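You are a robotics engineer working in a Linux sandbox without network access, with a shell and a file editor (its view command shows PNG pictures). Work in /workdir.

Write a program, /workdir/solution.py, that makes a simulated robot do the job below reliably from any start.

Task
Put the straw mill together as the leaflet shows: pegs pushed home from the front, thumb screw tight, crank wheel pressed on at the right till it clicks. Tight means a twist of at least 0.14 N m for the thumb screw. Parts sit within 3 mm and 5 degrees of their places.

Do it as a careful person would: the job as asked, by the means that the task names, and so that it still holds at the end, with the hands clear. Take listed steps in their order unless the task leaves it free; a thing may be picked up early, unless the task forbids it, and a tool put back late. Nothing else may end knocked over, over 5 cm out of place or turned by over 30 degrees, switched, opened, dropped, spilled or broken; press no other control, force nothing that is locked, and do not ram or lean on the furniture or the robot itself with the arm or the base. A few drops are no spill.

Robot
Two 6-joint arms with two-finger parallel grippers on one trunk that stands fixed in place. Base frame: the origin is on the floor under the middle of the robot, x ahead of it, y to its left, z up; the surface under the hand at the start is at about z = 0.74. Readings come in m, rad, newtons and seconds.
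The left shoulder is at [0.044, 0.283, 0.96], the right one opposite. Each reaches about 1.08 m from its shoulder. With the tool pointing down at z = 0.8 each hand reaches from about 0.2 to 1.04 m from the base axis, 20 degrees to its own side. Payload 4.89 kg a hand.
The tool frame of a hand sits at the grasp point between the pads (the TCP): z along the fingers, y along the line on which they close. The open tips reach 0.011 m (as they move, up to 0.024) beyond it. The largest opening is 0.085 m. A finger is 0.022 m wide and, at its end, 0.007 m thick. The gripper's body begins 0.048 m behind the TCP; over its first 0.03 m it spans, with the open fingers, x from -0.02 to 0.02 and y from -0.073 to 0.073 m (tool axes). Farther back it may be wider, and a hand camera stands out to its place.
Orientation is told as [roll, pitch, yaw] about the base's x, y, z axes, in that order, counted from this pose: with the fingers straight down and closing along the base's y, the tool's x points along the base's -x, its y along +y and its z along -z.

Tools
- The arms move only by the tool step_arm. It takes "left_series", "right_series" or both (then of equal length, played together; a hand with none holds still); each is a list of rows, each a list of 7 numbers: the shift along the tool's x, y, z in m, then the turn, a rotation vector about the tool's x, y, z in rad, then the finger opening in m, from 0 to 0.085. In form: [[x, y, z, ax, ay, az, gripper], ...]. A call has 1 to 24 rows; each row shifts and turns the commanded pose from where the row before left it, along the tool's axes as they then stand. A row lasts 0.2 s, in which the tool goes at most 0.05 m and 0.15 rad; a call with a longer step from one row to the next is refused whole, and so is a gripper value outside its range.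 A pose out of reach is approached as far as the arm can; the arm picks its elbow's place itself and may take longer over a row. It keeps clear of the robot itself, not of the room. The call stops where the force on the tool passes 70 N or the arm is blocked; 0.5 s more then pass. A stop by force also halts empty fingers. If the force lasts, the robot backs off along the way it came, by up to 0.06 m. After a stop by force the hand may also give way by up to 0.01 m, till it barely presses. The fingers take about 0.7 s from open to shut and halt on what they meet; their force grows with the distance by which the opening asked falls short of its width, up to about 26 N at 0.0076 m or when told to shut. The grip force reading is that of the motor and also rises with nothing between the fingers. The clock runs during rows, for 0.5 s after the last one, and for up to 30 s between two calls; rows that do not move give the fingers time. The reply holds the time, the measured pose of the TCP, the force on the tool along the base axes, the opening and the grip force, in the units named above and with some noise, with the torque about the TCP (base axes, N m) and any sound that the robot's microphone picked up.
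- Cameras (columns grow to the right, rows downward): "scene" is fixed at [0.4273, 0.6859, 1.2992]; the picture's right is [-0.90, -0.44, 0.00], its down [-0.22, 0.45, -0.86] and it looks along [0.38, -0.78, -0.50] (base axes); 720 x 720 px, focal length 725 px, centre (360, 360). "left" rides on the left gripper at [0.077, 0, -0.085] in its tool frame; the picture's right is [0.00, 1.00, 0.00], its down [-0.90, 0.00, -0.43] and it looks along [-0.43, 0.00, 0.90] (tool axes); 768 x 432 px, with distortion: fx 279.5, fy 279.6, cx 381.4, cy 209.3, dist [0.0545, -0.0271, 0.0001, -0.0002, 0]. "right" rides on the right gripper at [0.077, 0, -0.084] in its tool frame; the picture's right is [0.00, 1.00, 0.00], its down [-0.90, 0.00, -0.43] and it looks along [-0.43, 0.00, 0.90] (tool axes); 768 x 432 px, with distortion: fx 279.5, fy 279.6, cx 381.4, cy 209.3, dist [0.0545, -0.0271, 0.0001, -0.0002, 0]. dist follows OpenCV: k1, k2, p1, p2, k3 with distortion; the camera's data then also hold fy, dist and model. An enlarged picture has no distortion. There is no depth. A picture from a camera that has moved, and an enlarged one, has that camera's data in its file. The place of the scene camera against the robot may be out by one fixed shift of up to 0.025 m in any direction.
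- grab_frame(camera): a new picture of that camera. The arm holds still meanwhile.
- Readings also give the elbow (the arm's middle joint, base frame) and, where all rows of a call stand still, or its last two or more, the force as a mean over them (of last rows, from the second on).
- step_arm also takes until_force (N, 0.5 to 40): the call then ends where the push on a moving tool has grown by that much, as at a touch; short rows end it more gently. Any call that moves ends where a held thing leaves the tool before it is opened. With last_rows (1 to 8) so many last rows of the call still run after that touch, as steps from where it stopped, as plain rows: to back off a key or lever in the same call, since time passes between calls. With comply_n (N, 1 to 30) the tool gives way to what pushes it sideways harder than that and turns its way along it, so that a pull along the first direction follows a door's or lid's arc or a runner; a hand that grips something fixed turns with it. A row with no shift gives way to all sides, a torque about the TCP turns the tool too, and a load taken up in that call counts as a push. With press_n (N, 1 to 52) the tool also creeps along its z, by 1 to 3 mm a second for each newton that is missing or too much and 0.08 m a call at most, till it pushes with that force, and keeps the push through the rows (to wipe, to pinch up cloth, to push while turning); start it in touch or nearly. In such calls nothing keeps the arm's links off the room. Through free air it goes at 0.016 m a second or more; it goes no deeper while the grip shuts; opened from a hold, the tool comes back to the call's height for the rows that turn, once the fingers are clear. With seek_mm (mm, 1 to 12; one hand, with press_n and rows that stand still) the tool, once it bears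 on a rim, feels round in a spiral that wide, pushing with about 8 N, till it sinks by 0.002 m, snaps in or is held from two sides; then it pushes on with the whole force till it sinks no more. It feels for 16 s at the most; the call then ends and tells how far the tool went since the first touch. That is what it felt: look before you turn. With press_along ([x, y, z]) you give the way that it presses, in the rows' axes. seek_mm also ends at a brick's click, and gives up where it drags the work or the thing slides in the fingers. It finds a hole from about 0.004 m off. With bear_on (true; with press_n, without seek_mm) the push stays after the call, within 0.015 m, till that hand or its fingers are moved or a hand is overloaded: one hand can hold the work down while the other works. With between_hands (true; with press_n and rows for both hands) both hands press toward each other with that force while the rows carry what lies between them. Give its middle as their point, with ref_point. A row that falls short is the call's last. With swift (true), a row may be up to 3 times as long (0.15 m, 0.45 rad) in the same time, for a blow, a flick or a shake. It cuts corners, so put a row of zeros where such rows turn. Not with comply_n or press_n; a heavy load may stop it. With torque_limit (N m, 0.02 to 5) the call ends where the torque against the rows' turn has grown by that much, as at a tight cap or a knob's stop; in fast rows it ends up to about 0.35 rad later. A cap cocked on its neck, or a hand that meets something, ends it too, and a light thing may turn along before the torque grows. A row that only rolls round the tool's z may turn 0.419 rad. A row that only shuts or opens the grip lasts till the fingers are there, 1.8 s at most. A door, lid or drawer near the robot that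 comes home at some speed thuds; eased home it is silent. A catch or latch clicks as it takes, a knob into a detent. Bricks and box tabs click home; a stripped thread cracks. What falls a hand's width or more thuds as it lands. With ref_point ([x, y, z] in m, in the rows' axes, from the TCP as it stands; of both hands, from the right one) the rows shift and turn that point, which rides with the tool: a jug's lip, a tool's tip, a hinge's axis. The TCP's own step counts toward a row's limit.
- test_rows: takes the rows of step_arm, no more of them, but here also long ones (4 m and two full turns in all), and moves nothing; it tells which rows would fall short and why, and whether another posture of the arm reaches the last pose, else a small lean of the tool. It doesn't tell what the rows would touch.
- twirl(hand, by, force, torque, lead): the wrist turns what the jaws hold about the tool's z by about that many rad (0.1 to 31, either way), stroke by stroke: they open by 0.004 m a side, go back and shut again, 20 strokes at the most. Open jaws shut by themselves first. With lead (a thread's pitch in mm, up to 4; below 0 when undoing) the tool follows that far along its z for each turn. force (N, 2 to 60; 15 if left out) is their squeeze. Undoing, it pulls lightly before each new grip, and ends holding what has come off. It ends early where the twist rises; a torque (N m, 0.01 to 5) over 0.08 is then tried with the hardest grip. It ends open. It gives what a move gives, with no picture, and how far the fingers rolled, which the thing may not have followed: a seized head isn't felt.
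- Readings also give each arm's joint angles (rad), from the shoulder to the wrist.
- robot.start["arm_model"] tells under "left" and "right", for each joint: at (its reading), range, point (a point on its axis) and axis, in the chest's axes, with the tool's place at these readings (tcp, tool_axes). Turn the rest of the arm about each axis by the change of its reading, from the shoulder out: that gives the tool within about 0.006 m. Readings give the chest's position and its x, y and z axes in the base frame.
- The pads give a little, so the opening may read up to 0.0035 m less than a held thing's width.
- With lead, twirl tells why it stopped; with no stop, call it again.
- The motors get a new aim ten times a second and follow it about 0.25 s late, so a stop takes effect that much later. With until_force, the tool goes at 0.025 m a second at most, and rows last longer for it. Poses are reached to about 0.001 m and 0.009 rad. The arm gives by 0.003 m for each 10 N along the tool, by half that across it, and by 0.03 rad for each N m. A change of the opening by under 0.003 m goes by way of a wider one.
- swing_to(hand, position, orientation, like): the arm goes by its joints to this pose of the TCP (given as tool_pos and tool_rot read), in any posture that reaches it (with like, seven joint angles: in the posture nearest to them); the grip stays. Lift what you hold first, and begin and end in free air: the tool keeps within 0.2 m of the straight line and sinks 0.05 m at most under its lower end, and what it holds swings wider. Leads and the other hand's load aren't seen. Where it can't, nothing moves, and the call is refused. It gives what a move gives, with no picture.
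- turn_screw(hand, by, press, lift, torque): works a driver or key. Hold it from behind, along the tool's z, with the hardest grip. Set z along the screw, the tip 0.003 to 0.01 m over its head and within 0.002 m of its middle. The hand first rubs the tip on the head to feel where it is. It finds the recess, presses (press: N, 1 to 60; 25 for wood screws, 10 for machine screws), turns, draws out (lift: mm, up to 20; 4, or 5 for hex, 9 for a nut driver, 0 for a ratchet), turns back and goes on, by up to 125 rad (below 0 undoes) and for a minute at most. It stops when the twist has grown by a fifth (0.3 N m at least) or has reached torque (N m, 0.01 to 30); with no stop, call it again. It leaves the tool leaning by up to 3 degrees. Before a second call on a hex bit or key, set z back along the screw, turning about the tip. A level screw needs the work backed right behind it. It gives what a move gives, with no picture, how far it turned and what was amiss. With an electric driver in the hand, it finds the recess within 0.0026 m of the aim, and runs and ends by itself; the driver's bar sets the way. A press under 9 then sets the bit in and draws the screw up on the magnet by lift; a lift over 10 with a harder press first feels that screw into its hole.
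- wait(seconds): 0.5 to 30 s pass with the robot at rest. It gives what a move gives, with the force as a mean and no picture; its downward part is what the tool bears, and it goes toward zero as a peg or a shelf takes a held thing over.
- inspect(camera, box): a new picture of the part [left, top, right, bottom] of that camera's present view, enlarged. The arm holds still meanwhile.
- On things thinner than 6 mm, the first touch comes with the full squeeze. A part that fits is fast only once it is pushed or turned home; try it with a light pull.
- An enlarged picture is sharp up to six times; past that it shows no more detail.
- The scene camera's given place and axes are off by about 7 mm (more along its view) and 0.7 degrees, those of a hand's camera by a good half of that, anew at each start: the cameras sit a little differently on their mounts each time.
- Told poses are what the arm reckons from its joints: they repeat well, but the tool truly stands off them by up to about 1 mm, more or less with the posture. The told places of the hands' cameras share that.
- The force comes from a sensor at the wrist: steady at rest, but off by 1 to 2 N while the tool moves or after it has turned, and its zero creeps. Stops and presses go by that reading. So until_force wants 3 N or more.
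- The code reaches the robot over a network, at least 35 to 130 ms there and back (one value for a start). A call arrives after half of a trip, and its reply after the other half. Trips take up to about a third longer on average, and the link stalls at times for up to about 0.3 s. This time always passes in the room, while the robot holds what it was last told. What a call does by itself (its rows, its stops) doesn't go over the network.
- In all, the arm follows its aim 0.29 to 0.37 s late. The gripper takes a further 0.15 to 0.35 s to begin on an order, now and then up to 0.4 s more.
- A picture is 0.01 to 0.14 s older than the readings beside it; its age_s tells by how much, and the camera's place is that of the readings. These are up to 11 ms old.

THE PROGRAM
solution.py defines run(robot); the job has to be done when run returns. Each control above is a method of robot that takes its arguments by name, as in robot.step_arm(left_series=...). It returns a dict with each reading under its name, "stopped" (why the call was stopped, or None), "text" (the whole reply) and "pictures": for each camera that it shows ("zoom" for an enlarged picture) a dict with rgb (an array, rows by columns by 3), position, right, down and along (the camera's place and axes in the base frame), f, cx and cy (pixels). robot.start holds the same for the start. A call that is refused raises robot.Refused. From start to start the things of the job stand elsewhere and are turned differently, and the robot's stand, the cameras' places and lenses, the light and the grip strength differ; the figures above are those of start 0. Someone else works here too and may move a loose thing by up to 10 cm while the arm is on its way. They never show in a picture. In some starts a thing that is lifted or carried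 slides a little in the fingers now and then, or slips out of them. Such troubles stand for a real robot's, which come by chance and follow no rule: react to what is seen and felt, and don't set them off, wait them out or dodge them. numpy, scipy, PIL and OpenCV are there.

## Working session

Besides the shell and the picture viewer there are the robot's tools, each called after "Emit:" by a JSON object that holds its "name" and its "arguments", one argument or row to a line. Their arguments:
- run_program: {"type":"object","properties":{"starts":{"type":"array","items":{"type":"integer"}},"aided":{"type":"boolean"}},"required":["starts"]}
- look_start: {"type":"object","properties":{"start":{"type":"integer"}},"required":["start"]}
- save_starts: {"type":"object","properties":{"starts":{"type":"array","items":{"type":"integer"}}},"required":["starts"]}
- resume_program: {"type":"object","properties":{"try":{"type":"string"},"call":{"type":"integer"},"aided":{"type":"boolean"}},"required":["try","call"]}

Start 0 reads:
clock: 0.0
left_tool_pos: [0.6253, 0.2186, 1.0624]
left_tool_rot: [0.0, 0.0, 0.0]
left_ft_force: [0.0, 0.0, 0.0]
left_moment: [0.0, 0.0, 0.0]
left_width: 0.0852
left_gripper_force: 0.0
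left_joint angles: [0.117, 0.234, 0.0, 1.511, 1.747, 1.571, 0.117]
left_elbow: [0.157, 0.4019, 1.3731]
right_tool_pos: [0.6142, -0.2823, 1.1337]
right_tool_rot: [0.0, 0.0, 0.0]
right_ft_force: [0.0, 0.0, 0.0]
right_moment: [0.0, 0.0, 0.0]
right_width: 0.0852
right_gripper_force: 0.1
right_joint angles: [0.007, 0.15, 0.0, 1.433, 1.583, 1.571, 0.009]
right_elbow: [0.1229, -0.413, 1.3801]
chest position: [0.0001, 0.0001, 0.96]
chest axes: [[1.0, -0.0004, 0.0], [0.0004, 1.0, 0.0], [0.0, 0.0, 1.0]]
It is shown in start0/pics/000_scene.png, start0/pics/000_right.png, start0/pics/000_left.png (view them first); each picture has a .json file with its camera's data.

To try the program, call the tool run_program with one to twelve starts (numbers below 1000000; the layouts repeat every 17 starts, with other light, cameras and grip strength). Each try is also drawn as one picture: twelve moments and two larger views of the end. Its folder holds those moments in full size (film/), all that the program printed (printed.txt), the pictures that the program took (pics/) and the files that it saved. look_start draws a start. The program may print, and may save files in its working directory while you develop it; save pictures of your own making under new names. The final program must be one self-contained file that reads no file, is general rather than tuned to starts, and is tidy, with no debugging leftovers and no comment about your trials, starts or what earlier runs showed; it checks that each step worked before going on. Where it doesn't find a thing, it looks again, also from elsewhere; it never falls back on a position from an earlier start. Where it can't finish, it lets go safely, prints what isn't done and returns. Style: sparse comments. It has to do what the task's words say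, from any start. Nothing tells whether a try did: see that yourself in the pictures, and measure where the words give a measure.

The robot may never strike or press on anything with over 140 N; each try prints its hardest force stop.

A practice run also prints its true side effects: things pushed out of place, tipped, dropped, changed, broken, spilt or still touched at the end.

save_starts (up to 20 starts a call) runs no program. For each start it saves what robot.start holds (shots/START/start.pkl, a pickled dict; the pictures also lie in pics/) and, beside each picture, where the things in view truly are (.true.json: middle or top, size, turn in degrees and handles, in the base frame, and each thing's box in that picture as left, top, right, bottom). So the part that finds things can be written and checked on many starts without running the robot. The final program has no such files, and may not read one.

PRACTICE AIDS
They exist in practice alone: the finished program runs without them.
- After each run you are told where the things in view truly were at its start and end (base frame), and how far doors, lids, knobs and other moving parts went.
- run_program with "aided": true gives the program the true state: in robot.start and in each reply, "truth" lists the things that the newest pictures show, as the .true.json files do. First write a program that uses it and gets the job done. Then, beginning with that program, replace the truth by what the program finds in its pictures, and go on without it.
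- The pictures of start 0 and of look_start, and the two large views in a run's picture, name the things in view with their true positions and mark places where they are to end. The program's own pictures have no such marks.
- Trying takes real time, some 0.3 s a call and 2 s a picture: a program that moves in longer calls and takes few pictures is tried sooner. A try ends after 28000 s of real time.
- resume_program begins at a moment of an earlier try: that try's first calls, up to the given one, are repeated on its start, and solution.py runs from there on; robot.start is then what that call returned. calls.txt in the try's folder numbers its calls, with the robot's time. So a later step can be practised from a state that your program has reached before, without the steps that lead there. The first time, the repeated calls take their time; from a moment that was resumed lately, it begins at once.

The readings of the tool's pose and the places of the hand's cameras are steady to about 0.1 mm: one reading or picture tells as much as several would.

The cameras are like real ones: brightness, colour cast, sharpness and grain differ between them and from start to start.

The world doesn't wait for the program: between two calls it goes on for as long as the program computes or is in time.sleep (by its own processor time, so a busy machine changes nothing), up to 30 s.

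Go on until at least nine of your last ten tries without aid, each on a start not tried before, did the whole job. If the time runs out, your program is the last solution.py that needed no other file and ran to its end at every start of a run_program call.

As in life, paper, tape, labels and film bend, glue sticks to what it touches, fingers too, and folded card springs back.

```bash
cd /workdir; ls -laR . | head -50; cat start0/pics/*.json; nproc; free -g; python3 -c "import cv2, scipy, numpy; print(cv2.__version__, scipy.__version__, numpy.__version__)"
```

```text
.:
total 16
drwxr-xr-x  4 agent agent 4096 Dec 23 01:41 .
drwxr-xr-x 22 root  root  4096 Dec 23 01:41 ..
drwxr-xr-x  2 agent agent 4096 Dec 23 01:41 pics
drwxr-xr-x  3 agent agent 4096 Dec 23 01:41 start0

./pics:
total 8
drwxr-xr-x 2 agent agent 4096 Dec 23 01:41 .
drwxr-xr-x 4 agent agent 4096 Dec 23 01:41 ..

./start0:
total 12
drwxr-xr-x 3 agent agent 4096 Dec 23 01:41 .
drwxr-xr-x 4 agent agent 4096 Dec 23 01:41 ..
drwxr-xr-x 2 agent agent 4096 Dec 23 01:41 pics

./start0/pics:
total 1544
drwxr-xr-x 2 agent agent   4096 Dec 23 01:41 .
drwxr-xr-x 3 agent agent   4096 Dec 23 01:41 ..
-rw-r--r-- 1 agent agent    274 Jan  1  1970 000_left.json
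-rw-r--r-- 1 agent agent 420977 Jan  1  1970 000_left.png
-rw-r--r-- 1 agent agent    277 Jan  1  1970 000_right.json
-rw-r--r-- 1 agent agent 488265 Jan  1  1970 000_right.png
-rw-r--r-- 1 agent agent    198 Jan  1  1970 000_scene.json
-rw-r--r-- 1 agent agent 646583 Jan  1  1970 000_scene.png
{"position": [0.5478, 0.2202, 1.1477], "right": [0.0014, 1.0, -0.0013], "down": [0.9028, -0.0007, 0.4302], "along": [0.4302, -0.0018, -0.9028], "f": 279.5, "cx": 381.4, "cy": 209.3, "fy": 279.6, "dist": [0.0545, -0.0271, 0.0001, -0.0002, 0], "model": "radial", "age_s": 0.1}{"position": [0.5375, -0.2813, 1.2187], "right": [0.0016, 1.0, -0.0018], "down": [0.9025, -0.0006, 0.4307], "along": [0.4307, -0.0022, -0.9025], "f": 279.5, "cx": 381.4, "cy": 209.3, "fy": 279.6, "dist": [0.0545, -0.0271, 0.0001, -0.0002, 0], "model": "radial", "age_s": 0.089}{"position": [0.4273, 0.6859, 1.2992], "right": [-0.8996, -0.4367, 0.0], "down": [-0.2201, 0.4533, -0.8638], "along": [0.3772, -0.777, -0.5039], "f": 725.3, "cx": 360.0, "cy": 360.0, "age_s": 0.076}2
               total        used        free      shared  buff/cache   available
Mem:               3           0           3           0           0           3
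Swap:              0           0           0
4.12.0 1.16.1 2.3.5
```

View /workdir/start0/pics/000_scene.png

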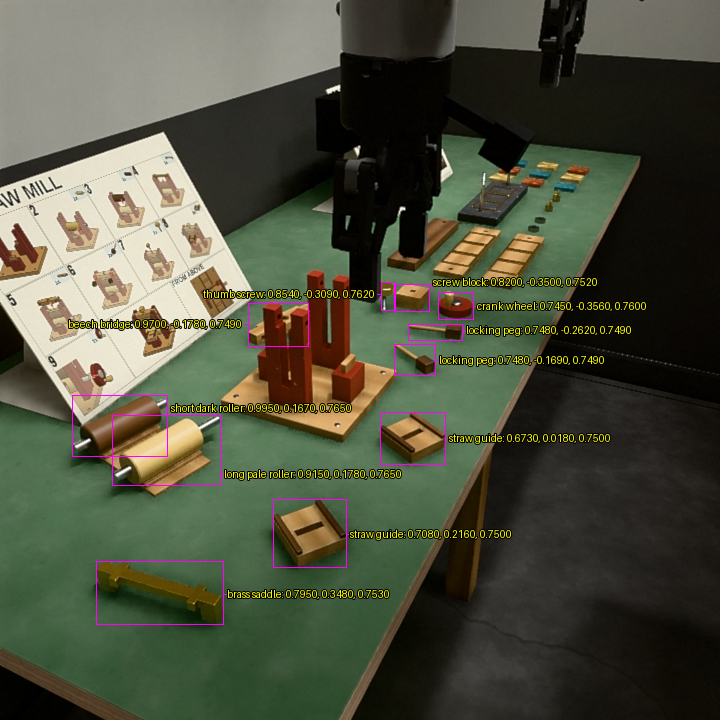

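View /workdir/start0/pics/000_right.png

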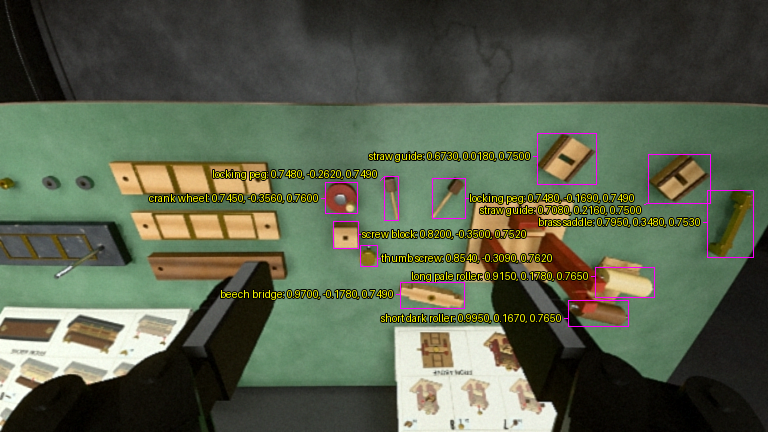

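View /workdir/start0/pics/000_left.png

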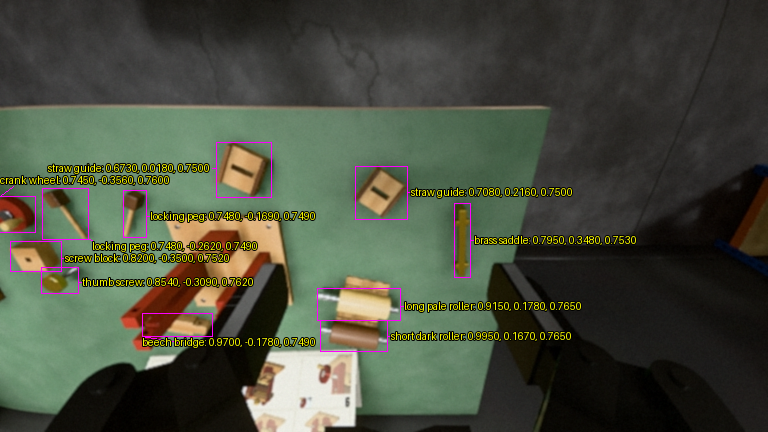

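Emit:
{"name": "save_starts", "arguments": {
  "starts": [0,1,2,3,4,5,6,7,8,9,10,11,12,13,14,15,16]
}}

```text
shots/0: start.pkl, pics/000_scene.true.json, pics/000_right.true.json, pics/000_left.true.json
shots/1: start.pkl, pics/000_scene.true.json, pics/000_right.true.json, pics/000_left.true.json
shots/2: start.pkl, pics/000_scene.true.json, pics/000_right.true.json, pics/000_left.true.json
shots/3: start.pkl, pics/000_scene.true.json, pics/000_right.true.json, pics/000_left.true.json
shots/4: start.pkl, pics/000_scene.true.json, pics/000_right.true.json, pics/000_left.true.json
shots/5: start.pkl, pics/000_scene.true.json, pics/000_right.true.json, pics/000_left.true.json
shots/6: start.pkl, pics/000_scene.true.json, pics/000_right.true.json, pics/000_left.true.json
shots/7: start.pkl, pics/000_scene.true.json, pics/000_right.true.json, pics/000_left.true.json
shots/8: start.pkl, pics/000_scene.true.json, pics/000_right.true.json, pics/000_left.true.json
shots/9: start.pkl, pics/000_scene.true.json, pics/000_right.true.json, pics/000_left.true.json
shots/10: start.pkl, pics/000_scene.true.json, pics/000_right.true.json, pics/000_left.true.json
shots/11: start.pkl, pics/000_scene.true.json, pics/000_right.true.json, pics/000_left.true.json
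shots/12: start.pkl, pics/000_scene.true.json, pics/000_right.true.json, pics/000_left.true.json
shots/13: start.pkl, pics/000_scene.true.json, pics/000_right.true.json, pics/000_left.true.json
shots/14: start.pkl, pics/000_scene.true.json, pics/000_right.true.json, pics/000_left.true.json
shots/15: start.pkl, pics/000_scene.true.json, pics/000_right.true.json, pics/000_left.true.json
shots/16: start.pkl, pics/000_scene.true.json, pics/000_right.true.json, pics/000_left.true.json
```

```bash
cd /workdir; ls -la shots/0 shots/0/pics; cat shots/0/pics/000_scene.true.json; echo; python3 -c "
import pickle
d=pickle.load(open('shots/0/start.pkl','rb'))
for k,v in d.items():
    if k=='pictures':
        for c,p in v.items(): print(c,{a:(b if a!='rgb' else b.shape) for a,b in p.items()})
    else: print(k,v)
"
```

```text
shots/0:
total 3480
drwxr-xr-x  3 agent agent    4096 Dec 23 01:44 .
drwxr-xr-x 19 agent agent    4096 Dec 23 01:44 ..
drwxr-xr-x  2 agent agent    4096 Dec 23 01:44 pics
-rw-r--r--  1 agent agent 3550691 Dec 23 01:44 start.pkl

shots/0/pics:
total 1584
drwxr-xr-x 2 agent agent   4096 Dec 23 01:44 .
drwxr-xr-x 3 agent agent   4096 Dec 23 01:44 ..
-rw-r--r-- 1 agent agent    274 Jan  1  1970 000_left.json
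-rw-r--r-- 1 agent agent 423496 Jan  1  1970 000_left.png
-rw-r--r-- 1 agent agent   1914 Jan  1  1970 000_left.true.json
-rw-r--r-- 1 agent agent    277 Jan  1  1970 000_right.json
-rw-r--r-- 1 agent agent 497981 Jan  1  1970 000_right.png
-rw-r--r-- 1 agent agent   1922 Jan  1  1970 000_right.true.json
-rw-r--r-- 1 agent agent    198 Jan  1  1970 000_scene.json
-rw-r--r-- 1 agent agent 663238 Jan  1  1970 000_scene.png
-rw-r--r-- 1 agent agent   1920 Jan  1  1970 000_scene.true.json
{"time_s": 0.0, "things": [{"name": "long pale roller", "centre": [0.915, 0.178, 0.765], "size": [0.04, 0.04, 0.147], "yaw": 81.0, "tilt": 90, "foot_top_z": [0.745, 0.785], "box": [112, 415, 220, 485]}, {"name": "short dark roller", "centre": [0.995, 0.167, 0.765], "size": [0.04, 0.04, 0.128], "yaw": 71.0, "tilt": 90, "foot_top_z": [0.745, 0.785], "box": [72, 395, 167, 456]}, {"name": "brass saddle", "centre": [0.795, 0.348, 0.753], "size": [0.126, 0.022, 0.026], "yaw": 6.0, "tilt": 0, "foot_top_z": [0.74, 0.765], "box": [96, 561, 223, 624]}, {"name": "beech bridge", "centre": [0.97, -0.178, 0.749], "size": [0.136, 0.032, 0.018], "yaw": -105.0, "tilt": 0, "foot_top_z": [0.74, 0.758], "box": [248, 303, 308, 346]}, {"name": "locking peg", "centre": [0.748, -0.169, 0.749], "size": [0.018, 0.084, 0.018], "yaw": -120.0, "tilt": 0, "foot_top_z": [0.74, 0.758], "box": [394, 344, 435, 375]}, {"name": "straw guide", "centre": [0.673, 0.018, 0.75], "size": [0.054, 0.06, 0.021], "yaw": 63.0, "tilt": 0, "foot_top_z": [0.74, 0.761], "box": [380, 412, 445, 464]}, {"name": "locking peg", "centre": [0.748, -0.262, 0.749], "size": [0.018, 0.084, 0.018], "yaw": -79.0, "tilt": 0, "foot_top_z": [0.74, 0.758], "box": [408, 324, 462, 340]}, {"name": "straw guide", "centre": [0.708, 0.216, 0.75], "size": [0.054,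 0.06, 0.021], "yaw": 54.0, "tilt": 0, "foot_top_z": [0.74, 0.761], "box": [273, 499, 346, 567]}, {"name": "thumb screw", "centre": [0.854, -0.309, 0.762], "size": [0.032, 0.032, 0.044], "yaw": 88.0, "tilt": 0, "foot_top_z": [0.74, 0.784], "box": [381, 282, 394, 310]}, {"name": "crank wheel", "centre": [0.745, -0.356, 0.76], "size": [0.056, 0.056, 0.04], "yaw": 71.0, "tilt": 0, "foot_top_z": [0.74, 0.78], "box": [438, 292, 473, 319]}, {"name": "screw block", "centre": [0.82, -0.35, 0.752], "size": [0.044, 0.044, 0.024], "yaw": -90.0, "tilt": 0, "foot_top_z": [0.74, 0.764], "box": [395, 284, 429, 311]}]}
stopped None
text clock: 0.0
left_tool_pos: [0.6253, 0.2186, 1.0624]
left_tool_rot: [0.0, 0.0, 0.0]
left_ft_force: [0.0, 0.0, 0.0]
left_moment: [0.0, 0.0, 0.0]
left_width: 0.0852
left_gripper_force: 0.0
left_joint angles: [0.117, 0.234, 0.0, 1.511, 1.747, 1.571, 0.117]
left_elbow: [0.157, 0.4019, 1.3731]
right_tool_pos: [0.6142, -0.2823, 1.1337]
right_tool_rot: [0.0, 0.0, 0.0]
right_ft_force: [0.0, 0.0, 0.0]
right_moment: [0.0, 0.0, 0.0]
right_width: 0.0852
right_gripper_force: 0.1
right_joint angles: [0.007, 0.15, 0.0, 1.433, 1.583, 1.571, 0.009]
right_elbow: [0.1229, -0.413, 1.3801]
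chest position: [0.0001, 0.0001, 0.96]
chest axes: [[1.0, -0.0004, 0.0], [0.0004, 1.0, 0.0], [0.0, 0.0, 1.0]]
clock 0.0
left_tool_pos [0.6253, 0.2186, 1.0624]
left_tool_rot [0.0, 0.0, 0.0]
left_ft_force [0.0, 0.0, 0.0]
left_moment [0.0, 0.0, 0.0]
left_width 0.0852
left_gripper_force 0.0
left_joint angles [0.117, 0.234, 0.0, 1.511, 1.747, 1.571, 0.117]
left_elbow [0.157, 0.4019, 1.3731]
right_tool_pos [0.6142, -0.2823, 1.1337]
right_tool_rot [0.0, 0.0, 0.0]
right_ft_force [0.0, 0.0, 0.0]
right_moment [0.0, 0.0, 0.0]
right_width 0.0852
right_gripper_force 0.1
right_joint angles [0.007, 0.15, 0.0, 1.433, 1.583, 1.571, 0.009]
right_elbow [0.1229, -0.413, 1.3801]
chest position [0.0001, 0.0001, 0.96]
chest axes [[1.0, -0.0004, 0.0], [0.0004, 1.0, 0.0], [0.0, 0.0, 1.0]]
scene {'position': array([0.4273, 0.6859, 1.2992]), 'right': array([-0.8996, -0.4367,  0.    ]), 'down': array([-0.2201,  0.4533, -0.8638]), 'along': array([ 0.3772, -0.777 , -0.5039]), 'f': 725.3, 'cx': 360.0, 'cy': 360.0, 'age_s': 0.076, 'rgb': (720, 720, 3)}
right {'position': array([ 0.5375, -0.2813,  1.2187]), 'right': array([ 0.0016,  1.    , -0.0018]), 'down': array([ 9.025e-01, -6.000e-04,  4.307e-01]), 'along': array([ 0.4307, -0.0022, -0.9025]), 'f': 279.5, 'cx': 381.4, 'cy': 209.3, 'fy': 279.6, 'dist': array([ 0.0545, -0.0271,  0.0001, -0.0002,  0.    ]), 'model': 'radial', 'age_s': 0.089, 'rgb': (432, 768, 3)}
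left {'position': array([0.5478, 0.2202, 1.1477]), 'right': array([ 0.0014,  1.    , -0.0013]), 'down': array([ 9.028e-01, -7.000e-04,  4.302e-01]), 'along': array([ 0.4302, -0.0018, -0.9028]), 'f': 279.5, 'cx': 381.4, 'cy': 209.3, 'fy': 279.6, 'dist': array([ 0.0545, -0.0271,  0.0001, -0.0002,  0.    ]), 'model': 'radial', 'age_s': 0.1, 'rgb': (432, 768, 3)}
arm_model {'left': {'at': [0.11641, 0.23457, 0.0, 1.51233, 1.74655, 1.5708, 0.11606], 'range': [[-2.96706, 2.96706], [-1.65806, 1.95477], [0.0, 0.0], [0.03491, 2.86234], [-1.15192, 4.76475], [-2.96706, 2.96706], [-3.05433, 3.05433]], 'point': [[0.06, 0.42, 0.0], [0.044, 0.2829, 0.0], [0.044, 0.2829, 0.0], [0.1573, 0.4016, 0.4134], [0.5406, 0.3567, 0.3448], [0.5259, 0.2306, 0.3448], [0.6252, 0.219, 0.2447]], 'axis': [[0.0, 0.0, -1.0], [0.1161, 0.9932, 0.0], [0.0, 0.0, 0.0], [0.1161, 0.9932, 0.0], [-0.1161, -0.9932, 0.0], [0.9932, -0.1161, -0.0003], [0.0003, 0.0, 1.0]], 'slides': [False, False, False, False, False, False, False], 'tcp': [0.6251, 0.219, 0.1027], 'tool_axes': [[-1.0, 0.0003, 0.0003], [0.0003, 1.0, 0.0], [-0.0003, 0.0, -1.0]]}, 'right': {'at': [0.00768, 0.14957, 0.0, 1.43274, 1.58249, 1.57097, 0.00803], 'range': [[-2.96706, 2.96706], [-1.65806, 1.95477], [0.0, 0.0], [0.03491, 2.86234], [-1.15192, 4.76475], [-2.96706, 2.96706], [-3.05433, 3.05433]], 'point': [[0.06, -0.42, 0.0], [0.059, -0.282, 0.0], [0.059, -0.282, 0.0], [0.1233, -0.4125, 0.4203], [0.5153, -0.4095, 0.4158], [0.5143, -0.2825, 0.4158], [0.6143, -0.2818, 0.3158]], 'axis': [[0.0, 0.0, 1.0], [-0.0076, 1.0, 0.0], [0.0, 0.0, 0.0], [-0.0076, 1.0, 0.0], [0.0076, -1.0, 0.0], [-1.0, -0.0076, -0.0003], [0.0003, -0.0001, -1.0]], 'slides': [False, False, False, False, False, False, False], 'tcp': [0.6144, -0.2818, 0.1737], 'tool_axes': [[-1.0, 0.0004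, -0.0003], [0.0004, 1.0, -0.0001], [0.0003, -0.0001, -1.0]]}}
```

```bash
cd /workdir; mkdir -p dev views; cat > dev/m1.py <<'E'
import pickle, json, numpy as np, cv2
ims=[]
for s in range(17):
    d=pickle.load(open(f'shots/{s}/start.pkl','rb'))
    T={}
    for c in ['scene','left','right']:
        for t in json.load(open(f'shots/{s}/pics/000_{c}.true.json'))['things']:
            T[(t['name'],tuple(t['centre']))]=t
    print(s,d['left_tool_pos'],d['right_tool_pos'],d['chest position'],d['chest axes'][0],d['pictures']['scene']['position'],len(T))
    for k in sorted(T): t=T[k]; print('    ',t['name'],t['centre'],t['size'],t['yaw'],t['tilt'],t['foot_top_z'])
    ims.append(cv2.resize(d['pictures']['scene']['rgb'][:,:,::-1],(480,480),interpolation=cv2.INTER_AREA))
ims.append(ims[0]*0)
cv2.imwrite('views/a.png',np.vstack([np.hstack(ims[i*3:i*3+3]) for i in range(3)]))
cv2.imwrite('views/b.png',np.vstack([np.hstack(ims[i*3:i*3+3]) for i in range(3,6)]))
E
python3 dev/m1.py
```

```text
0 [0.6253, 0.2186, 1.0624] [0.6142, -0.2823, 1.1337] [0.0001, 0.0001, 0.96] [1.0, -0.0004, 0.0] [0.4273 0.6859 1.2992] 11
     beech bridge [0.97, -0.178, 0.749] [0.136, 0.032, 0.018] -105.0 0 [0.74, 0.758]
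     brass saddle [0.795, 0.348, 0.753] [0.126, 0.022, 0.026] 6.0 0 [0.74, 0.765]
     crank wheel [0.745, -0.356, 0.76] [0.056, 0.056, 0.04] 71.0 0 [0.74, 0.78]
     locking peg [0.748, -0.262, 0.749] [0.018, 0.084, 0.018] -79.0 0 [0.74, 0.758]
     locking peg [0.748, -0.169, 0.749] [0.018, 0.084, 0.018] -120.0 0 [0.74, 0.758]
     long pale roller [0.915, 0.178, 0.765] [0.04, 0.04, 0.147] 81.0 90 [0.745, 0.785]
     screw block [0.82, -0.35, 0.752] [0.044, 0.044, 0.024] -90.0 0 [0.74, 0.764]
     short dark roller [0.995, 0.167, 0.765] [0.04, 0.04, 0.128] 71.0 90 [0.745, 0.785]
     straw guide [0.673, 0.018, 0.75] [0.054, 0.06, 0.021] 63.0 0 [0.74, 0.761]
     straw guide [0.708, 0.216, 0.75] [0.054, 0.06, 0.021] 54.0 0 [0.74, 0.761]
     thumb screw [0.854, -0.309, 0.762] [0.032, 0.032, 0.044] 88.0 0 [0.74, 0.784]
1 [0.5301, 0.1823, 1.1023] [0.4639, -0.3147, 1.1439] [-0.0001, 0.0001, 0.96] [1.0, 0.0, 0.0] [ 0.6374 -0.9052  1.3106] 10
     beech bridge [0.976, -0.217, 0.749] [0.136, 0.032, 0.018] 49.0 0 [0.74, 0.758]
     brass saddle [0.97, 0.299, 0.753] [0.126, 0.022, 0.026] -54.0 0 [0.74, 0.765]
     crank wheel [0.705, -0.423, 0.76] [0.056, 0.056, 0.04] -34.0 0 [0.74, 0.78]
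     locking peg [0.738, -0.248, 0.749] [0.018, 0.084, 0.018] -104.0 0 [0.74, 0.758]
     locking peg [0.788, -0.321, 0.749] [0.018, 0.084, 0.018] -111.0 0 [0.74, 0.758]
     long pale roller [0.803, 0.136, 0.765] [0.04, 0.04, 0.147] 100.0 90 [0.745, 0.785]
     short dark roller [0.882, 0.152, 0.765] [0.04, 0.04, 0.128] 91.0 90 [0.745, 0.785]
     straw guide [0.801, 0.291, 0.75] [0.054, 0.06, 0.021] -139.0 0 [0.74, 0.761]
     straw guide [0.989, -0.018, 0.75] [0.054, 0.06, 0.021] 81.0 0 [0.74, 0.761]
     thumb screw [0.811, -0.4, 0.762] [0.032, 0.032, 0.044] -63.0 0 [0.74, 0.784]
2 [0.5842, 0.1231, 1.1052] [0.5614, -0.4084, 1.0658] [0.0, 0.0, 0.9599] [1.0, 0.0, 0.0] [ 0.3079 -0.8902  1.1469] 12
     beaded caul [0.71, -0.655, 0.747] [0.254, 0.056, 0.014] -90.0 0 [0.74, 0.754]
     beech bridge [0.681, -0.484, 0.749] [0.136, 0.032, 0.018] 179.0 0 [0.74, 0.758]
     brass saddle [0.69, 0.048, 0.753] [0.126, 0.022, 0.026] 2.0 0 [0.74, 0.765]
     crank wheel [0.718, -0.409, 0.76] [0.056, 0.056, 0.04] -75.0 0 [0.74, 0.78]
     locking peg [0.697, -0.301, 0.749] [0.018, 0.084, 0.018] -63.0 0 [0.74, 0.758]
     locking peg [0.879, -0.238, 0.749] [0.018, 0.084, 0.018] 84.0 0 [0.74, 0.758]
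     long pale roller [0.824, 0.19, 0.765] [0.04, 0.04, 0.147] 78.0 90 [0.745, 0.785]
     screw block [0.804, -0.359, 0.752] [0.044, 0.044, 0.024] -60.0 0 [0.74, 0.764]
     short dark roller [0.904, 0.175, 0.765] [0.04, 0.04, 0.128] 68.0 90 [0.745, 0.785]
     straw guide [0.713, 0.222, 0.75] [0.054, 0.06, 0.021] -73.0 0 [0.74, 0.761]
     straw guide [0.854, 0.34, 0.75] [0.054, 0.06, 0.021] -15.0 0 [0.74, 0.761]
     thumb screw [0.804, -0.359, 0.766] [0.032, 0.032, 0.044] -150.0 0 [0.744, 0.788]
3 [0.5522, 0.0947, 1.0857] [0.5506, -0.4023, 1.0939] [0.0, -0.0002, 0.96] [1.0, 0.0, 0.0] [ 0.0381 -1.0738  1.1496] 10
     beech bridge [1.086, -0.463, 0.749] [0.136, 0.032, 0.018] 138.0 0 [0.74, 0.758]
     brass saddle [0.765, -0.047, 0.753] [0.126, 0.022, 0.026] 60.0 0 [0.74, 0.765]
     crank wheel [0.797, -0.42, 0.76] [0.056, 0.056, 0.04] -93.0 0 [0.74, 0.78]
     locking peg [0.78, -0.281, 0.749] [0.018, 0.084, 0.018] 100.0 0 [0.74, 0.758]
     locking peg [0.966, -0.372, 0.749] [0.018, 0.084, 0.018] -87.0 0 [0.74, 0.758]
     long pale roller [0.885, 0.123, 0.765] [0.04, 0.04, 0.147] 110.0 90 [0.745, 0.785]
     short dark roller [0.96, 0.152, 0.765] [0.04, 0.04, 0.128] 100.0 90 [0.745, 0.785]
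     straw guide [0.723, 0.09, 0.75] [0.054, 0.06, 0.021] 179.0 0 [0.74, 0.761]
     straw guide [0.954, 0.288, 0.75] [0.054, 0.06, 0.021] 41.0 0 [0.74, 0.761]
     thumb screw [0.92, -0.301, 0.762] [0.032, 0.032, 0.044] 100.0 0 [0.74, 0.784]
4 [0.5651, 0.1824, 1.0744] [0.5785, -0.4225, 1.0522] [0.0001, 0.0002, 0.9599] [1.0, 0.0, 0.0] [ 0.1081 -0.6395  1.1312] 12
     beaded caul [0.76, -0.655, 0.747] [0.254, 0.056, 0.014] -90.0 0 [0.74, 0.754]
     beech bridge [0.721, -0.126, 0.749] [0.136, 0.032, 0.018] 123.0 0 [0.74, 0.758]
     brass saddle [0.798, 0.093, 0.753] [0.126, 0.022, 0.026] -36.0 0 [0.74, 0.765]
     crank wheel [0.791, -0.463, 0.76] [0.056, 0.056, 0.04] -41.0 0 [0.74, 0.78]
     locking peg [0.772, -0.238, 0.749] [0.018, 0.084, 0.018] -75.0 0 [0.74, 0.758]
     locking peg [0.945, -0.223, 0.749] [0.018, 0.084, 0.018] -88.0 0 [0.74, 0.758]
     long pale roller [0.935, 0.154, 0.765] [0.04, 0.04, 0.147] 62.0 90 [0.745, 0.785]
     screw block [0.883, -0.425, 0.752] [0.044, 0.044, 0.024] -75.0 0 [0.74, 0.764]
     short dark roller [1.006, 0.117, 0.765] [0.04, 0.04, 0.128] 52.0 90 [0.745, 0.785]
     straw guide [0.773, 0.237, 0.75] [0.054, 0.06, 0.021] 25.0 0 [0.74, 0.761]
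     straw guide [0.878, 0.33, 0.75] [0.054, 0.06, 0.021] -2.0 0 [0.74, 0.761]
     thumb screw [0.883, -0.425, 0.766] [0.032, 0.032, 0.044] -165.0 0 [0.744, 0.788]
5 [0.5487, 0.1146, 1.0989] [0.5997, -0.4699, 1.1269] [-0.0001, 0.0, 0.96] [1.0, 0.0, 0.0] [0.2672 0.6152 1.0777] 11
     beech bridge [0.93, -0.424, 0.749] [0.136, 0.032, 0.018] 115.0 0 [0.74, 0.758]
     brass saddle [0.704, 0.134, 0.753] [0.126, 0.022, 0.026] 27.0 0 [0.74, 0.765]
     crank wheel [0.712, -0.408, 0.76] [0.056, 0.056, 0.04] -118.0 0 [0.74, 0.78]
     locking peg [0.698, -0.339, 0.749] [0.018, 0.084, 0.018] -96.0 0 [0.74, 0.758]
     locking peg [0.835, -0.288, 0.749] [0.018, 0.084, 0.018] 52.0 0 [0.74, 0.758]
     long pale roller [0.824, 0.121, 0.765] [0.04, 0.04, 0.147] 89.0 90 [0.745, 0.785]
     screw block [0.82, -0.448, 0.752] [0.044, 0.044, 0.024] -111.0 0 [0.74, 0.764]
     short dark roller [0.904, 0.12, 0.765] [0.04, 0.04, 0.128] 79.0 90 [0.745, 0.785]
     straw guide [0.682, 0.232, 0.75] [0.054, 0.06, 0.021] 129.0 0 [0.74, 0.761]
     straw guide [1.01, 0.108, 0.75] [0.054, 0.06, 0.021] -71.0 0 [0.74, 0.761]
     thumb screw [0.817, -0.416, 0.762] [0.032, 0.032, 0.044] 45.0 0 [0.74, 0.784]
6 [0.4106, 0.5519, 1.1171] [0.5508, -0.3923, 1.0942] [-0.0001, -0.0, 0.96] [1.0, 0.0, 0.0] [0.4276 1.0027 1.2388] 10
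     beech bridge [1.06, -0.436, 0.749] [0.136, 0.032, 0.018] -122.0 0 [0.74, 0.758]
     brass saddle [0.727, -0.028, 0.753] [0.126, 0.022, 0.026] 106.0 0 [0.74, 0.765]
     crank wheel [0.769, -0.435, 0.76] [0.056, 0.056, 0.04] -20.0 0 [0.74, 0.78]
     locking peg [0.726, -0.215, 0.749] [0.018, 0.084, 0.018] 79.0 0 [0.74, 0.758]
     locking peg [0.749, -0.34, 0.749] [0.018, 0.084, 0.018] -106.0 0 [0.74, 0.758]
     long pale roller [0.836, 0.151, 0.765] [0.04, 0.04, 0.147] 79.0 90 [0.745, 0.785]
     short dark roller [0.916, 0.137, 0.765] [0.04, 0.04, 0.128] 69.0 90 [0.745, 0.785]
     straw guide [0.71, 0.176, 0.75] [0.054, 0.06, 0.021] 25.0 0 [0.74, 0.761]
     straw guide [1.05, 0.108, 0.75] [0.054, 0.06, 0.021] -74.0 0 [0.74, 0.761]
     thumb screw [0.894, -0.409, 0.766] [0.032, 0.032, 0.044] -175.0 0 [0.744, 0.788]
7 [0.5799, 0.1708, 1.1478] [0.5849, -0.3038, 1.108] [0.0001, -0.0001, 0.9601] [1.0, -0.0004, 0.0] [0.2484 0.6552 1.1456] 10
     beech bridge [0.655, -0.258, 0.749] [0.136, 0.032, 0.018] -72.0 0 [0.74, 0.758]
     brass saddle [0.688, 0.106, 0.753] [0.126, 0.022, 0.026] -144.0 0 [0.74, 0.765]
     crank wheel [0.755, -0.367, 0.76] [0.056, 0.056, 0.04] -94.0 0 [0.74, 0.78]
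     locking peg [0.846, -0.238, 0.749] [0.018, 0.084, 0.018] -67.0 0 [0.74, 0.758]
     locking peg [0.859, -0.299, 0.749] [0.018, 0.084, 0.018] -81.0 0 [0.74, 0.758]
     long pale roller [0.845, 0.181, 0.765] [0.04, 0.04, 0.147] 115.0 90 [0.745, 0.785]
     short dark roller [0.918, 0.215, 0.765] [0.04, 0.04, 0.128] 105.0 90 [0.745, 0.785]
     straw guide [0.814, 0.316, 0.75] [0.054, 0.06, 0.021] 106.0 0 [0.74, 0.761]
     straw guide [0.965, 0.057, 0.75] [0.054, 0.06, 0.021] 13.0 0 [0.74, 0.761]
     thumb screw [0.853, -0.375, 0.762] [0.032, 0.032, 0.044] 138.0 0 [0.74, 0.784]
8 [0.5234, 0.2011, 1.1414] [0.6579, -0.3401, 1.0513] [-0.0002, 0.0001, 0.9599] [1.0, -0.0004, 0.0] [ 0.2951 -1.0496  1.319 ] 13
     beaded caul [0.76, -0.605, 0.747] [0.254, 0.056, 0.014] -90.0 0 [0.74, 0.754]
     beaded caul [0.852, -0.605, 0.747] [0.254, 0.056, 0.014] -90.0 0 [0.74, 0.754]
     beech bridge [0.957, -0.228, 0.749] [0.136, 0.032, 0.018] 102.0 0 [0.74, 0.758]
     brass saddle [0.739, 0.008, 0.753] [0.126, 0.022, 0.026] 103.0 0 [0.74, 0.765]
     crank wheel [0.808, -0.351, 0.76] [0.056, 0.056, 0.04] -66.0 0 [0.74, 0.78]
     locking peg [0.715, -0.104, 0.749] [0.018, 0.084, 0.018] 72.0 0 [0.74, 0.758]
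     locking peg [0.839, -0.172, 0.749] [0.018, 0.084, 0.018] -105.0 0 [0.74, 0.758]
     long pale roller [0.78, 0.192, 0.765] [0.04, 0.04, 0.147] 64.0 90 [0.745, 0.785]
     screw block [0.927, -0.358, 0.752] [0.044, 0.044, 0.024] -78.0 0 [0.74, 0.764]
     short dark roller [0.853, 0.158, 0.765] [0.04, 0.04, 0.128] 55.0 90 [0.745, 0.785]
     straw guide [0.76, 0.337, 0.75] [0.054, 0.06, 0.021] -140.0 0 [0.74, 0.761]
     straw guide [0.954, 0.27, 0.75] [0.054, 0.06, 0.021] 98.0 0 [0.74, 0.761]
     thumb screw [0.9, -0.382, 0.762] [0.032, 0.032, 0.044] -136.0 0 [0.74, 0.784]
9 [0.6198, 0.4773, 1.092] [0.5584, -0.0498, 1.067] [0.0001, 0.0001, 0.96] [1.0, -0.0002, 0.0] [ 1.4627 -0.0455  1.2705] 12
     beech bridge [0.927, 0.274, 0.749] [0.136, 0.032, 0.018] -19.0 0 [0.74, 0.758]
     brass saddle [0.667, 0.291, 0.753] [0.126, 0.022, 0.026] -179.0 0 [0.74, 0.765]
     crank wheel [0.924, 0.019, 0.76] [0.056, 0.056, 0.04] 36.0 0 [0.74, 0.78]
     locking peg [0.789, 0.017, 0.749] [0.018, 0.084, 0.018] 176.0 0 [0.74, 0.758]
     locking peg [0.857, 0.173, 0.749] [0.018, 0.084, 0.018] -16.0 0 [0.74, 0.758]
     long pale roller [0.526, 0.131, 0.765] [0.04, 0.04, 0.147] -171.0 90 [0.745, 0.785]
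     roller rest [0.514, 0.17, 0.745] [0.08, 0.15, 0.01] 4.0 0 [0.74, 0.75]
     short dark roller [0.511, 0.21, 0.765] [0.04, 0.04, 0.128] 180.0 90 [0.745, 0.785]
     straw guide [0.492, 0.035, 0.75] [0.054, 0.06, 0.021] 107.0 0 [0.74, 0.761]
     straw guide [0.615, 0.018, 0.75] [0.054, 0.06, 0.021] -146.0 0 [0.74, 0.761]
     straw mill leaflet [0.858, 0.498, 0.873] [0.42, 0.193, 0.265] -6.0 0 [0.74, 1.005]
     thumb screw [0.966, 0.19, 0.762] [0.032, 0.032, 0.044] -88.0 0 [0.74, 0.784]
10 [0.5485, 0.1167, 1.1026] [0.5184, -0.4012, 1.1362] [0.0001, -0.0, 0.96] [1.0, 0.0, 0.0] [ 0.5821 -0.877   1.1799] 11
     beech bridge [0.957, -0.281, 0.749] [0.136, 0.032, 0.018] -106.0 0 [0.74, 0.758]
     brass saddle [0.672, -0.04, 0.753] [0.126, 0.022, 0.026] -34.0 0 [0.74, 0.765]
     crank wheel [0.679, -0.338, 0.76] [0.056, 0.056, 0.04] -121.0 0 [0.74, 0.78]
     locking peg [0.666, -0.131, 0.749] [0.018, 0.084, 0.018] 62.0 0 [0.74, 0.758]
     locking peg [0.859, -0.24, 0.749] [0.018, 0.084, 0.018] -96.0 0 [0.74, 0.758]
     long pale roller [0.765, 0.111, 0.765] [0.04, 0.04, 0.147] 122.0 90 [0.745, 0.785]
     roller rest [0.796, 0.138, 0.745] [0.08, 0.15, 0.01] -63.0 0 [0.74, 0.75]
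     short dark roller [0.832, 0.156, 0.765] [0.04, 0.04, 0.128] 112.0 90 [0.745, 0.785]
     straw guide [0.65, 0.183, 0.75] [0.054, 0.06, 0.021] 63.0 0 [0.74, 0.761]
     straw guide [0.808, 0.271, 0.75] [0.054, 0.06, 0.021] -92.0 0 [0.74, 0.761]
     thumb screw [0.885, -0.4, 0.762] [0.032, 0.032, 0.044] -46.0 0 [0.74, 0.784]
11 [0.5598, 0.2366, 1.0884] [0.6764, -0.4259, 1.0708] [0.0001, -0.0001, 0.96] [1.0, -0.0004, 0.0] [0.3971 0.8156 1.1017] 13
     beaded caul [0.76, -0.605, 0.747] [0.254, 0.056, 0.014] -90.0 0 [0.74, 0.754]
     beaded caul [0.852, -0.605, 0.747] [0.254, 0.056, 0.014] -90.0 0 [0.74, 0.754]
     beech bridge [0.934, -0.394, 0.749] [0.136, 0.032, 0.018] -154.0 0 [0.74, 0.758]
     brass saddle [0.913, 0.076, 0.753] [0.126, 0.022, 0.026] 167.0 0 [0.74, 0.765]
     crank wheel [0.763, -0.292, 0.76] [0.056, 0.056, 0.04] -99.0 0 [0.74, 0.78]
     locking peg [0.746, -0.2, 0.749] [0.018, 0.084, 0.018] -93.0 0 [0.74, 0.758]
     locking peg [0.891, -0.15, 0.749] [0.018, 0.084, 0.018] -95.0 0 [0.74, 0.758]
     long pale roller [0.814, 0.238, 0.765] [0.04, 0.04, 0.147] 97.0 90 [0.745, 0.785]
     screw block [0.899, -0.265, 0.752] [0.044, 0.044, 0.024] -89.0 0 [0.74, 0.764]
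     short dark roller [0.893, 0.249, 0.765] [0.04, 0.04, 0.128] 87.0 90 [0.745, 0.785]
     straw guide [0.706, 0.066, 0.75] [0.054, 0.06, 0.021] -114.0 0 [0.74, 0.761]
     straw guide [0.871, 0.379, 0.75] [0.054, 0.06, 0.021] -11.0 0 [0.74, 0.761]
     thumb screw [0.899, -0.265, 0.766] [0.032, 0.032, 0.044] -179.0 0 [0.744, 0.788]
12 [0.5396, 0.1519, 1.1118] [0.6867, -0.3951, 1.0777] [-0.0001, 0.0001, 0.9599] [1.0, -0.0004, 0.0] [-0.138   0.8684  1.1534] 14
     beaded caul [0.71, -0.605, 0.747] [0.254, 0.056, 0.014] -90.0 0 [0.74, 0.754]
     beaded caul [0.802, -0.605, 0.747] [0.254, 0.056, 0.014] -90.0 0 [0.74, 0.754]
     beech bridge [0.951, -0.26, 0.749] [0.136, 0.032, 0.018] 109.0 0 [0.74, 0.758]
     brass saddle [0.686, 0.114, 0.753] [0.126, 0.022, 0.026] -11.0 0 [0.74, 0.765]
     crank wheel [0.712, -0.377, 0.76] [0.056, 0.056, 0.04] -119.0 0 [0.74, 0.78]
     dark pressure bar [0.894, -0.605, 0.749] [0.254, 0.056, 0.018] -90.0 0 [0.74, 0.758]
     locking peg [0.682, -0.083, 0.749] [0.018, 0.084, 0.018] 142.0 0 [0.74, 0.758]
     locking peg [0.789, -0.184, 0.749] [0.018, 0.084, 0.018] -63.0 0 [0.74, 0.758]
     long pale roller [0.744, 0.239, 0.765] [0.04, 0.04, 0.147] 81.0 90 [0.745, 0.785]
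     screw block [0.82, -0.35, 0.752] [0.044, 0.044, 0.024] -90.0 0 [0.74, 0.764]
     short dark roller [0.824, 0.228, 0.765] [0.04, 0.04, 0.128] 71.0 90 [0.745, 0.785]
     straw guide [0.647, 0.211, 0.75] [0.054, 0.06, 0.021] -95.0 0 [0.74, 0.761]
     straw guide [1.004, 0.305, 0.75] [0.054, 0.06, 0.021] 152.0 0 [0.74, 0.761]
     thumb screw [0.704, -0.271, 0.762] [0.032, 0.032, 0.044] -122.0 0 [0.74, 0.784]
13 [0.5508, 0.103, 1.0699] [0.5712, -0.3305, 1.1416] [0.0001, -0.0001, 0.9599] [1.0, -0.0004, 0.0] [-0.0931 -0.8596  1.4022] 10
     beech bridge [0.91, -0.451, 0.749] [0.136, 0.032, 0.018] -179.0 0 [0.74, 0.758]
     brass saddle [0.784, 0.144, 0.753] [0.126, 0.022, 0.026] 42.0 0 [0.74, 0.765]
     crank wheel [0.696, -0.316, 0.76] [0.056, 0.056, 0.04] -25.0 0 [0.74, 0.78]
     locking peg [0.72, -0.212, 0.749] [0.018, 0.084, 0.018] -129.0 0 [0.74, 0.758]
     locking peg [0.926, -0.197, 0.749] [0.018, 0.084, 0.018] -77.0 0 [0.74, 0.758]
     long pale roller [0.908, 0.109, 0.765] [0.04, 0.04, 0.147] 90.0 90 [0.745, 0.785]
     short dark roller [0.989, 0.111, 0.765] [0.04, 0.04, 0.128] 81.0 90 [0.745, 0.785]
     straw guide [0.684, 0.26, 0.75] [0.054, 0.06, 0.021] -61.0 0 [0.74, 0.761]
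     straw guide [0.803, 0.294, 0.75] [0.054, 0.06, 0.021] -70.0 0 [0.74, 0.761]
     thumb screw [0.796, -0.348, 0.762] [0.032, 0.032, 0.044] 1.0 0 [0.74, 0.784]
14 [0.5494, 0.2497, 1.1044] [0.5139, -0.2242, 1.0571] [0.0, 0.0, 0.96] [1.0, -0.0004, 0.0] [ 0.0609 -1.0173  1.3678] 11
     beech bridge [0.681, -0.426, 0.749] [0.136, 0.032, 0.018] -162.0 0 [0.74, 0.758]
     brass saddle [0.683, 0.086, 0.753] [0.126, 0.022, 0.026] 1.0 0 [0.74, 0.765]
     crank wheel [0.833, -0.35, 0.76] [0.056, 0.056, 0.04] -113.0 0 [0.74, 0.78]
     locking peg [0.825, -0.25, 0.749] [0.018, 0.084, 0.018] -108.0 0 [0.74, 0.758]
     locking peg [0.828, -0.18, 0.749] [0.018, 0.084, 0.018] -120.0 0 [0.74, 0.758]
     long pale roller [0.78, 0.25, 0.765] [0.04, 0.04, 0.147] 73.0 90 [0.745, 0.785]
     screw block [0.72, -0.213, 0.752] [0.044, 0.044, 0.024] -65.0 0 [0.74, 0.764]
     short dark roller [0.858, 0.229, 0.765] [0.04, 0.04, 0.128] 64.0 90 [0.745, 0.785]
     straw guide [0.658, 0.203, 0.75] [0.054, 0.06, 0.021] 162.0 0 [0.74, 0.761]
     straw guide [0.683, 0.386, 0.75] [0.054, 0.06, 0.021] -22.0 0 [0.74, 0.761]
     thumb screw [0.72, -0.213, 0.766] [0.032, 0.032, 0.044] -155.0 0 [0.744, 0.788]
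15 [0.5503, 0.1056, 1.0585] [0.5322, -0.2885, 1.1011] [0.0002, 0.0001, 0.9599] [1.0, 0.0, 0.0] [-0.2792 -1.1888  1.5645] 10
     beech bridge [1.003, -0.408, 0.749] [0.136, 0.032, 0.018] -28.0 0 [0.74, 0.758]
     brass saddle [0.736, -0.016, 0.753] [0.126, 0.022, 0.026] -103.0 0 [0.74, 0.765]
     crank wheel [0.671, -0.35, 0.76] [0.056, 0.056, 0.04] -86.0 0 [0.74, 0.78]
     locking peg [0.707, -0.207, 0.749] [0.018, 0.084, 0.018] -62.0 0 [0.74, 0.758]
     locking peg [0.905, -0.221, 0.749] [0.018, 0.084, 0.018] -76.0 0 [0.74, 0.758]
     long pale roller [0.919, 0.135, 0.765] [0.04, 0.04, 0.147] 94.0 90 [0.745, 0.785]
     short dark roller [0.999, 0.142, 0.765] [0.04, 0.04, 0.128] 84.0 90 [0.745, 0.785]
     straw guide [0.702, 0.13, 0.75] [0.054, 0.06, 0.021] 87.0 0 [0.74, 0.761]
     straw guide [0.913, 0.269, 0.75] [0.054, 0.06, 0.021] 170.0 0 [0.74, 0.761]
     thumb screw [0.791, -0.39, 0.762] [0.032, 0.032, 0.044] 23.0 0 [0.74, 0.784]
16 [0.5416, 0.1478, 1.1532] [0.6641, -0.2921, 1.0476] [0.0001, 0.0001, 0.9601] [1.0, -0.0004, 0.0] [0.4201 0.7678 1.2594] 12
     beaded caul [0.76, -0.605, 0.747] [0.254, 0.056, 0.014] -90.0 0 [0.74, 0.754]
     beech bridge [0.96, -0.264, 0.749] [0.136, 0.032, 0.018] 98.0 0 [0.74, 0.758]
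     brass saddle [0.72, 0.287, 0.753] [0.126, 0.022, 0.026] 83.0 0 [0.74, 0.765]
     crank wheel [0.778, -0.358, 0.76] [0.056, 0.056, 0.04] 101.0 0 [0.74, 0.78]
     locking peg [0.714, -0.094, 0.749] [0.018, 0.084, 0.018] 65.0 0 [0.74, 0.758]
     locking peg [0.763, -0.177, 0.749] [0.018, 0.084, 0.018] -97.0 0 [0.74, 0.758]
     long pale roller [0.836, 0.153, 0.765] [0.04, 0.04, 0.147] 123.0 90 [0.745, 0.785]
     screw block [0.863, -0.356, 0.752] [0.044, 0.044, 0.024] -82.0 0 [0.74, 0.764]
     short dark roller [0.902, 0.198, 0.765] [0.04, 0.04, 0.128] 114.0 90 [0.745, 0.785]
     straw guide [0.87, 0.327, 0.75] [0.054, 0.06, 0.021] 82.0 0 [0.74, 0.761]
     straw guide [1.004, 0.335, 0.75] [0.054, 0.06, 0.021] 108.0 0 [0.74, 0.761]
     thumb screw [0.863, -0.356, 0.766] [0.032, 0.032, 0.044] -172.0 0 [0.744, 0.788]
```

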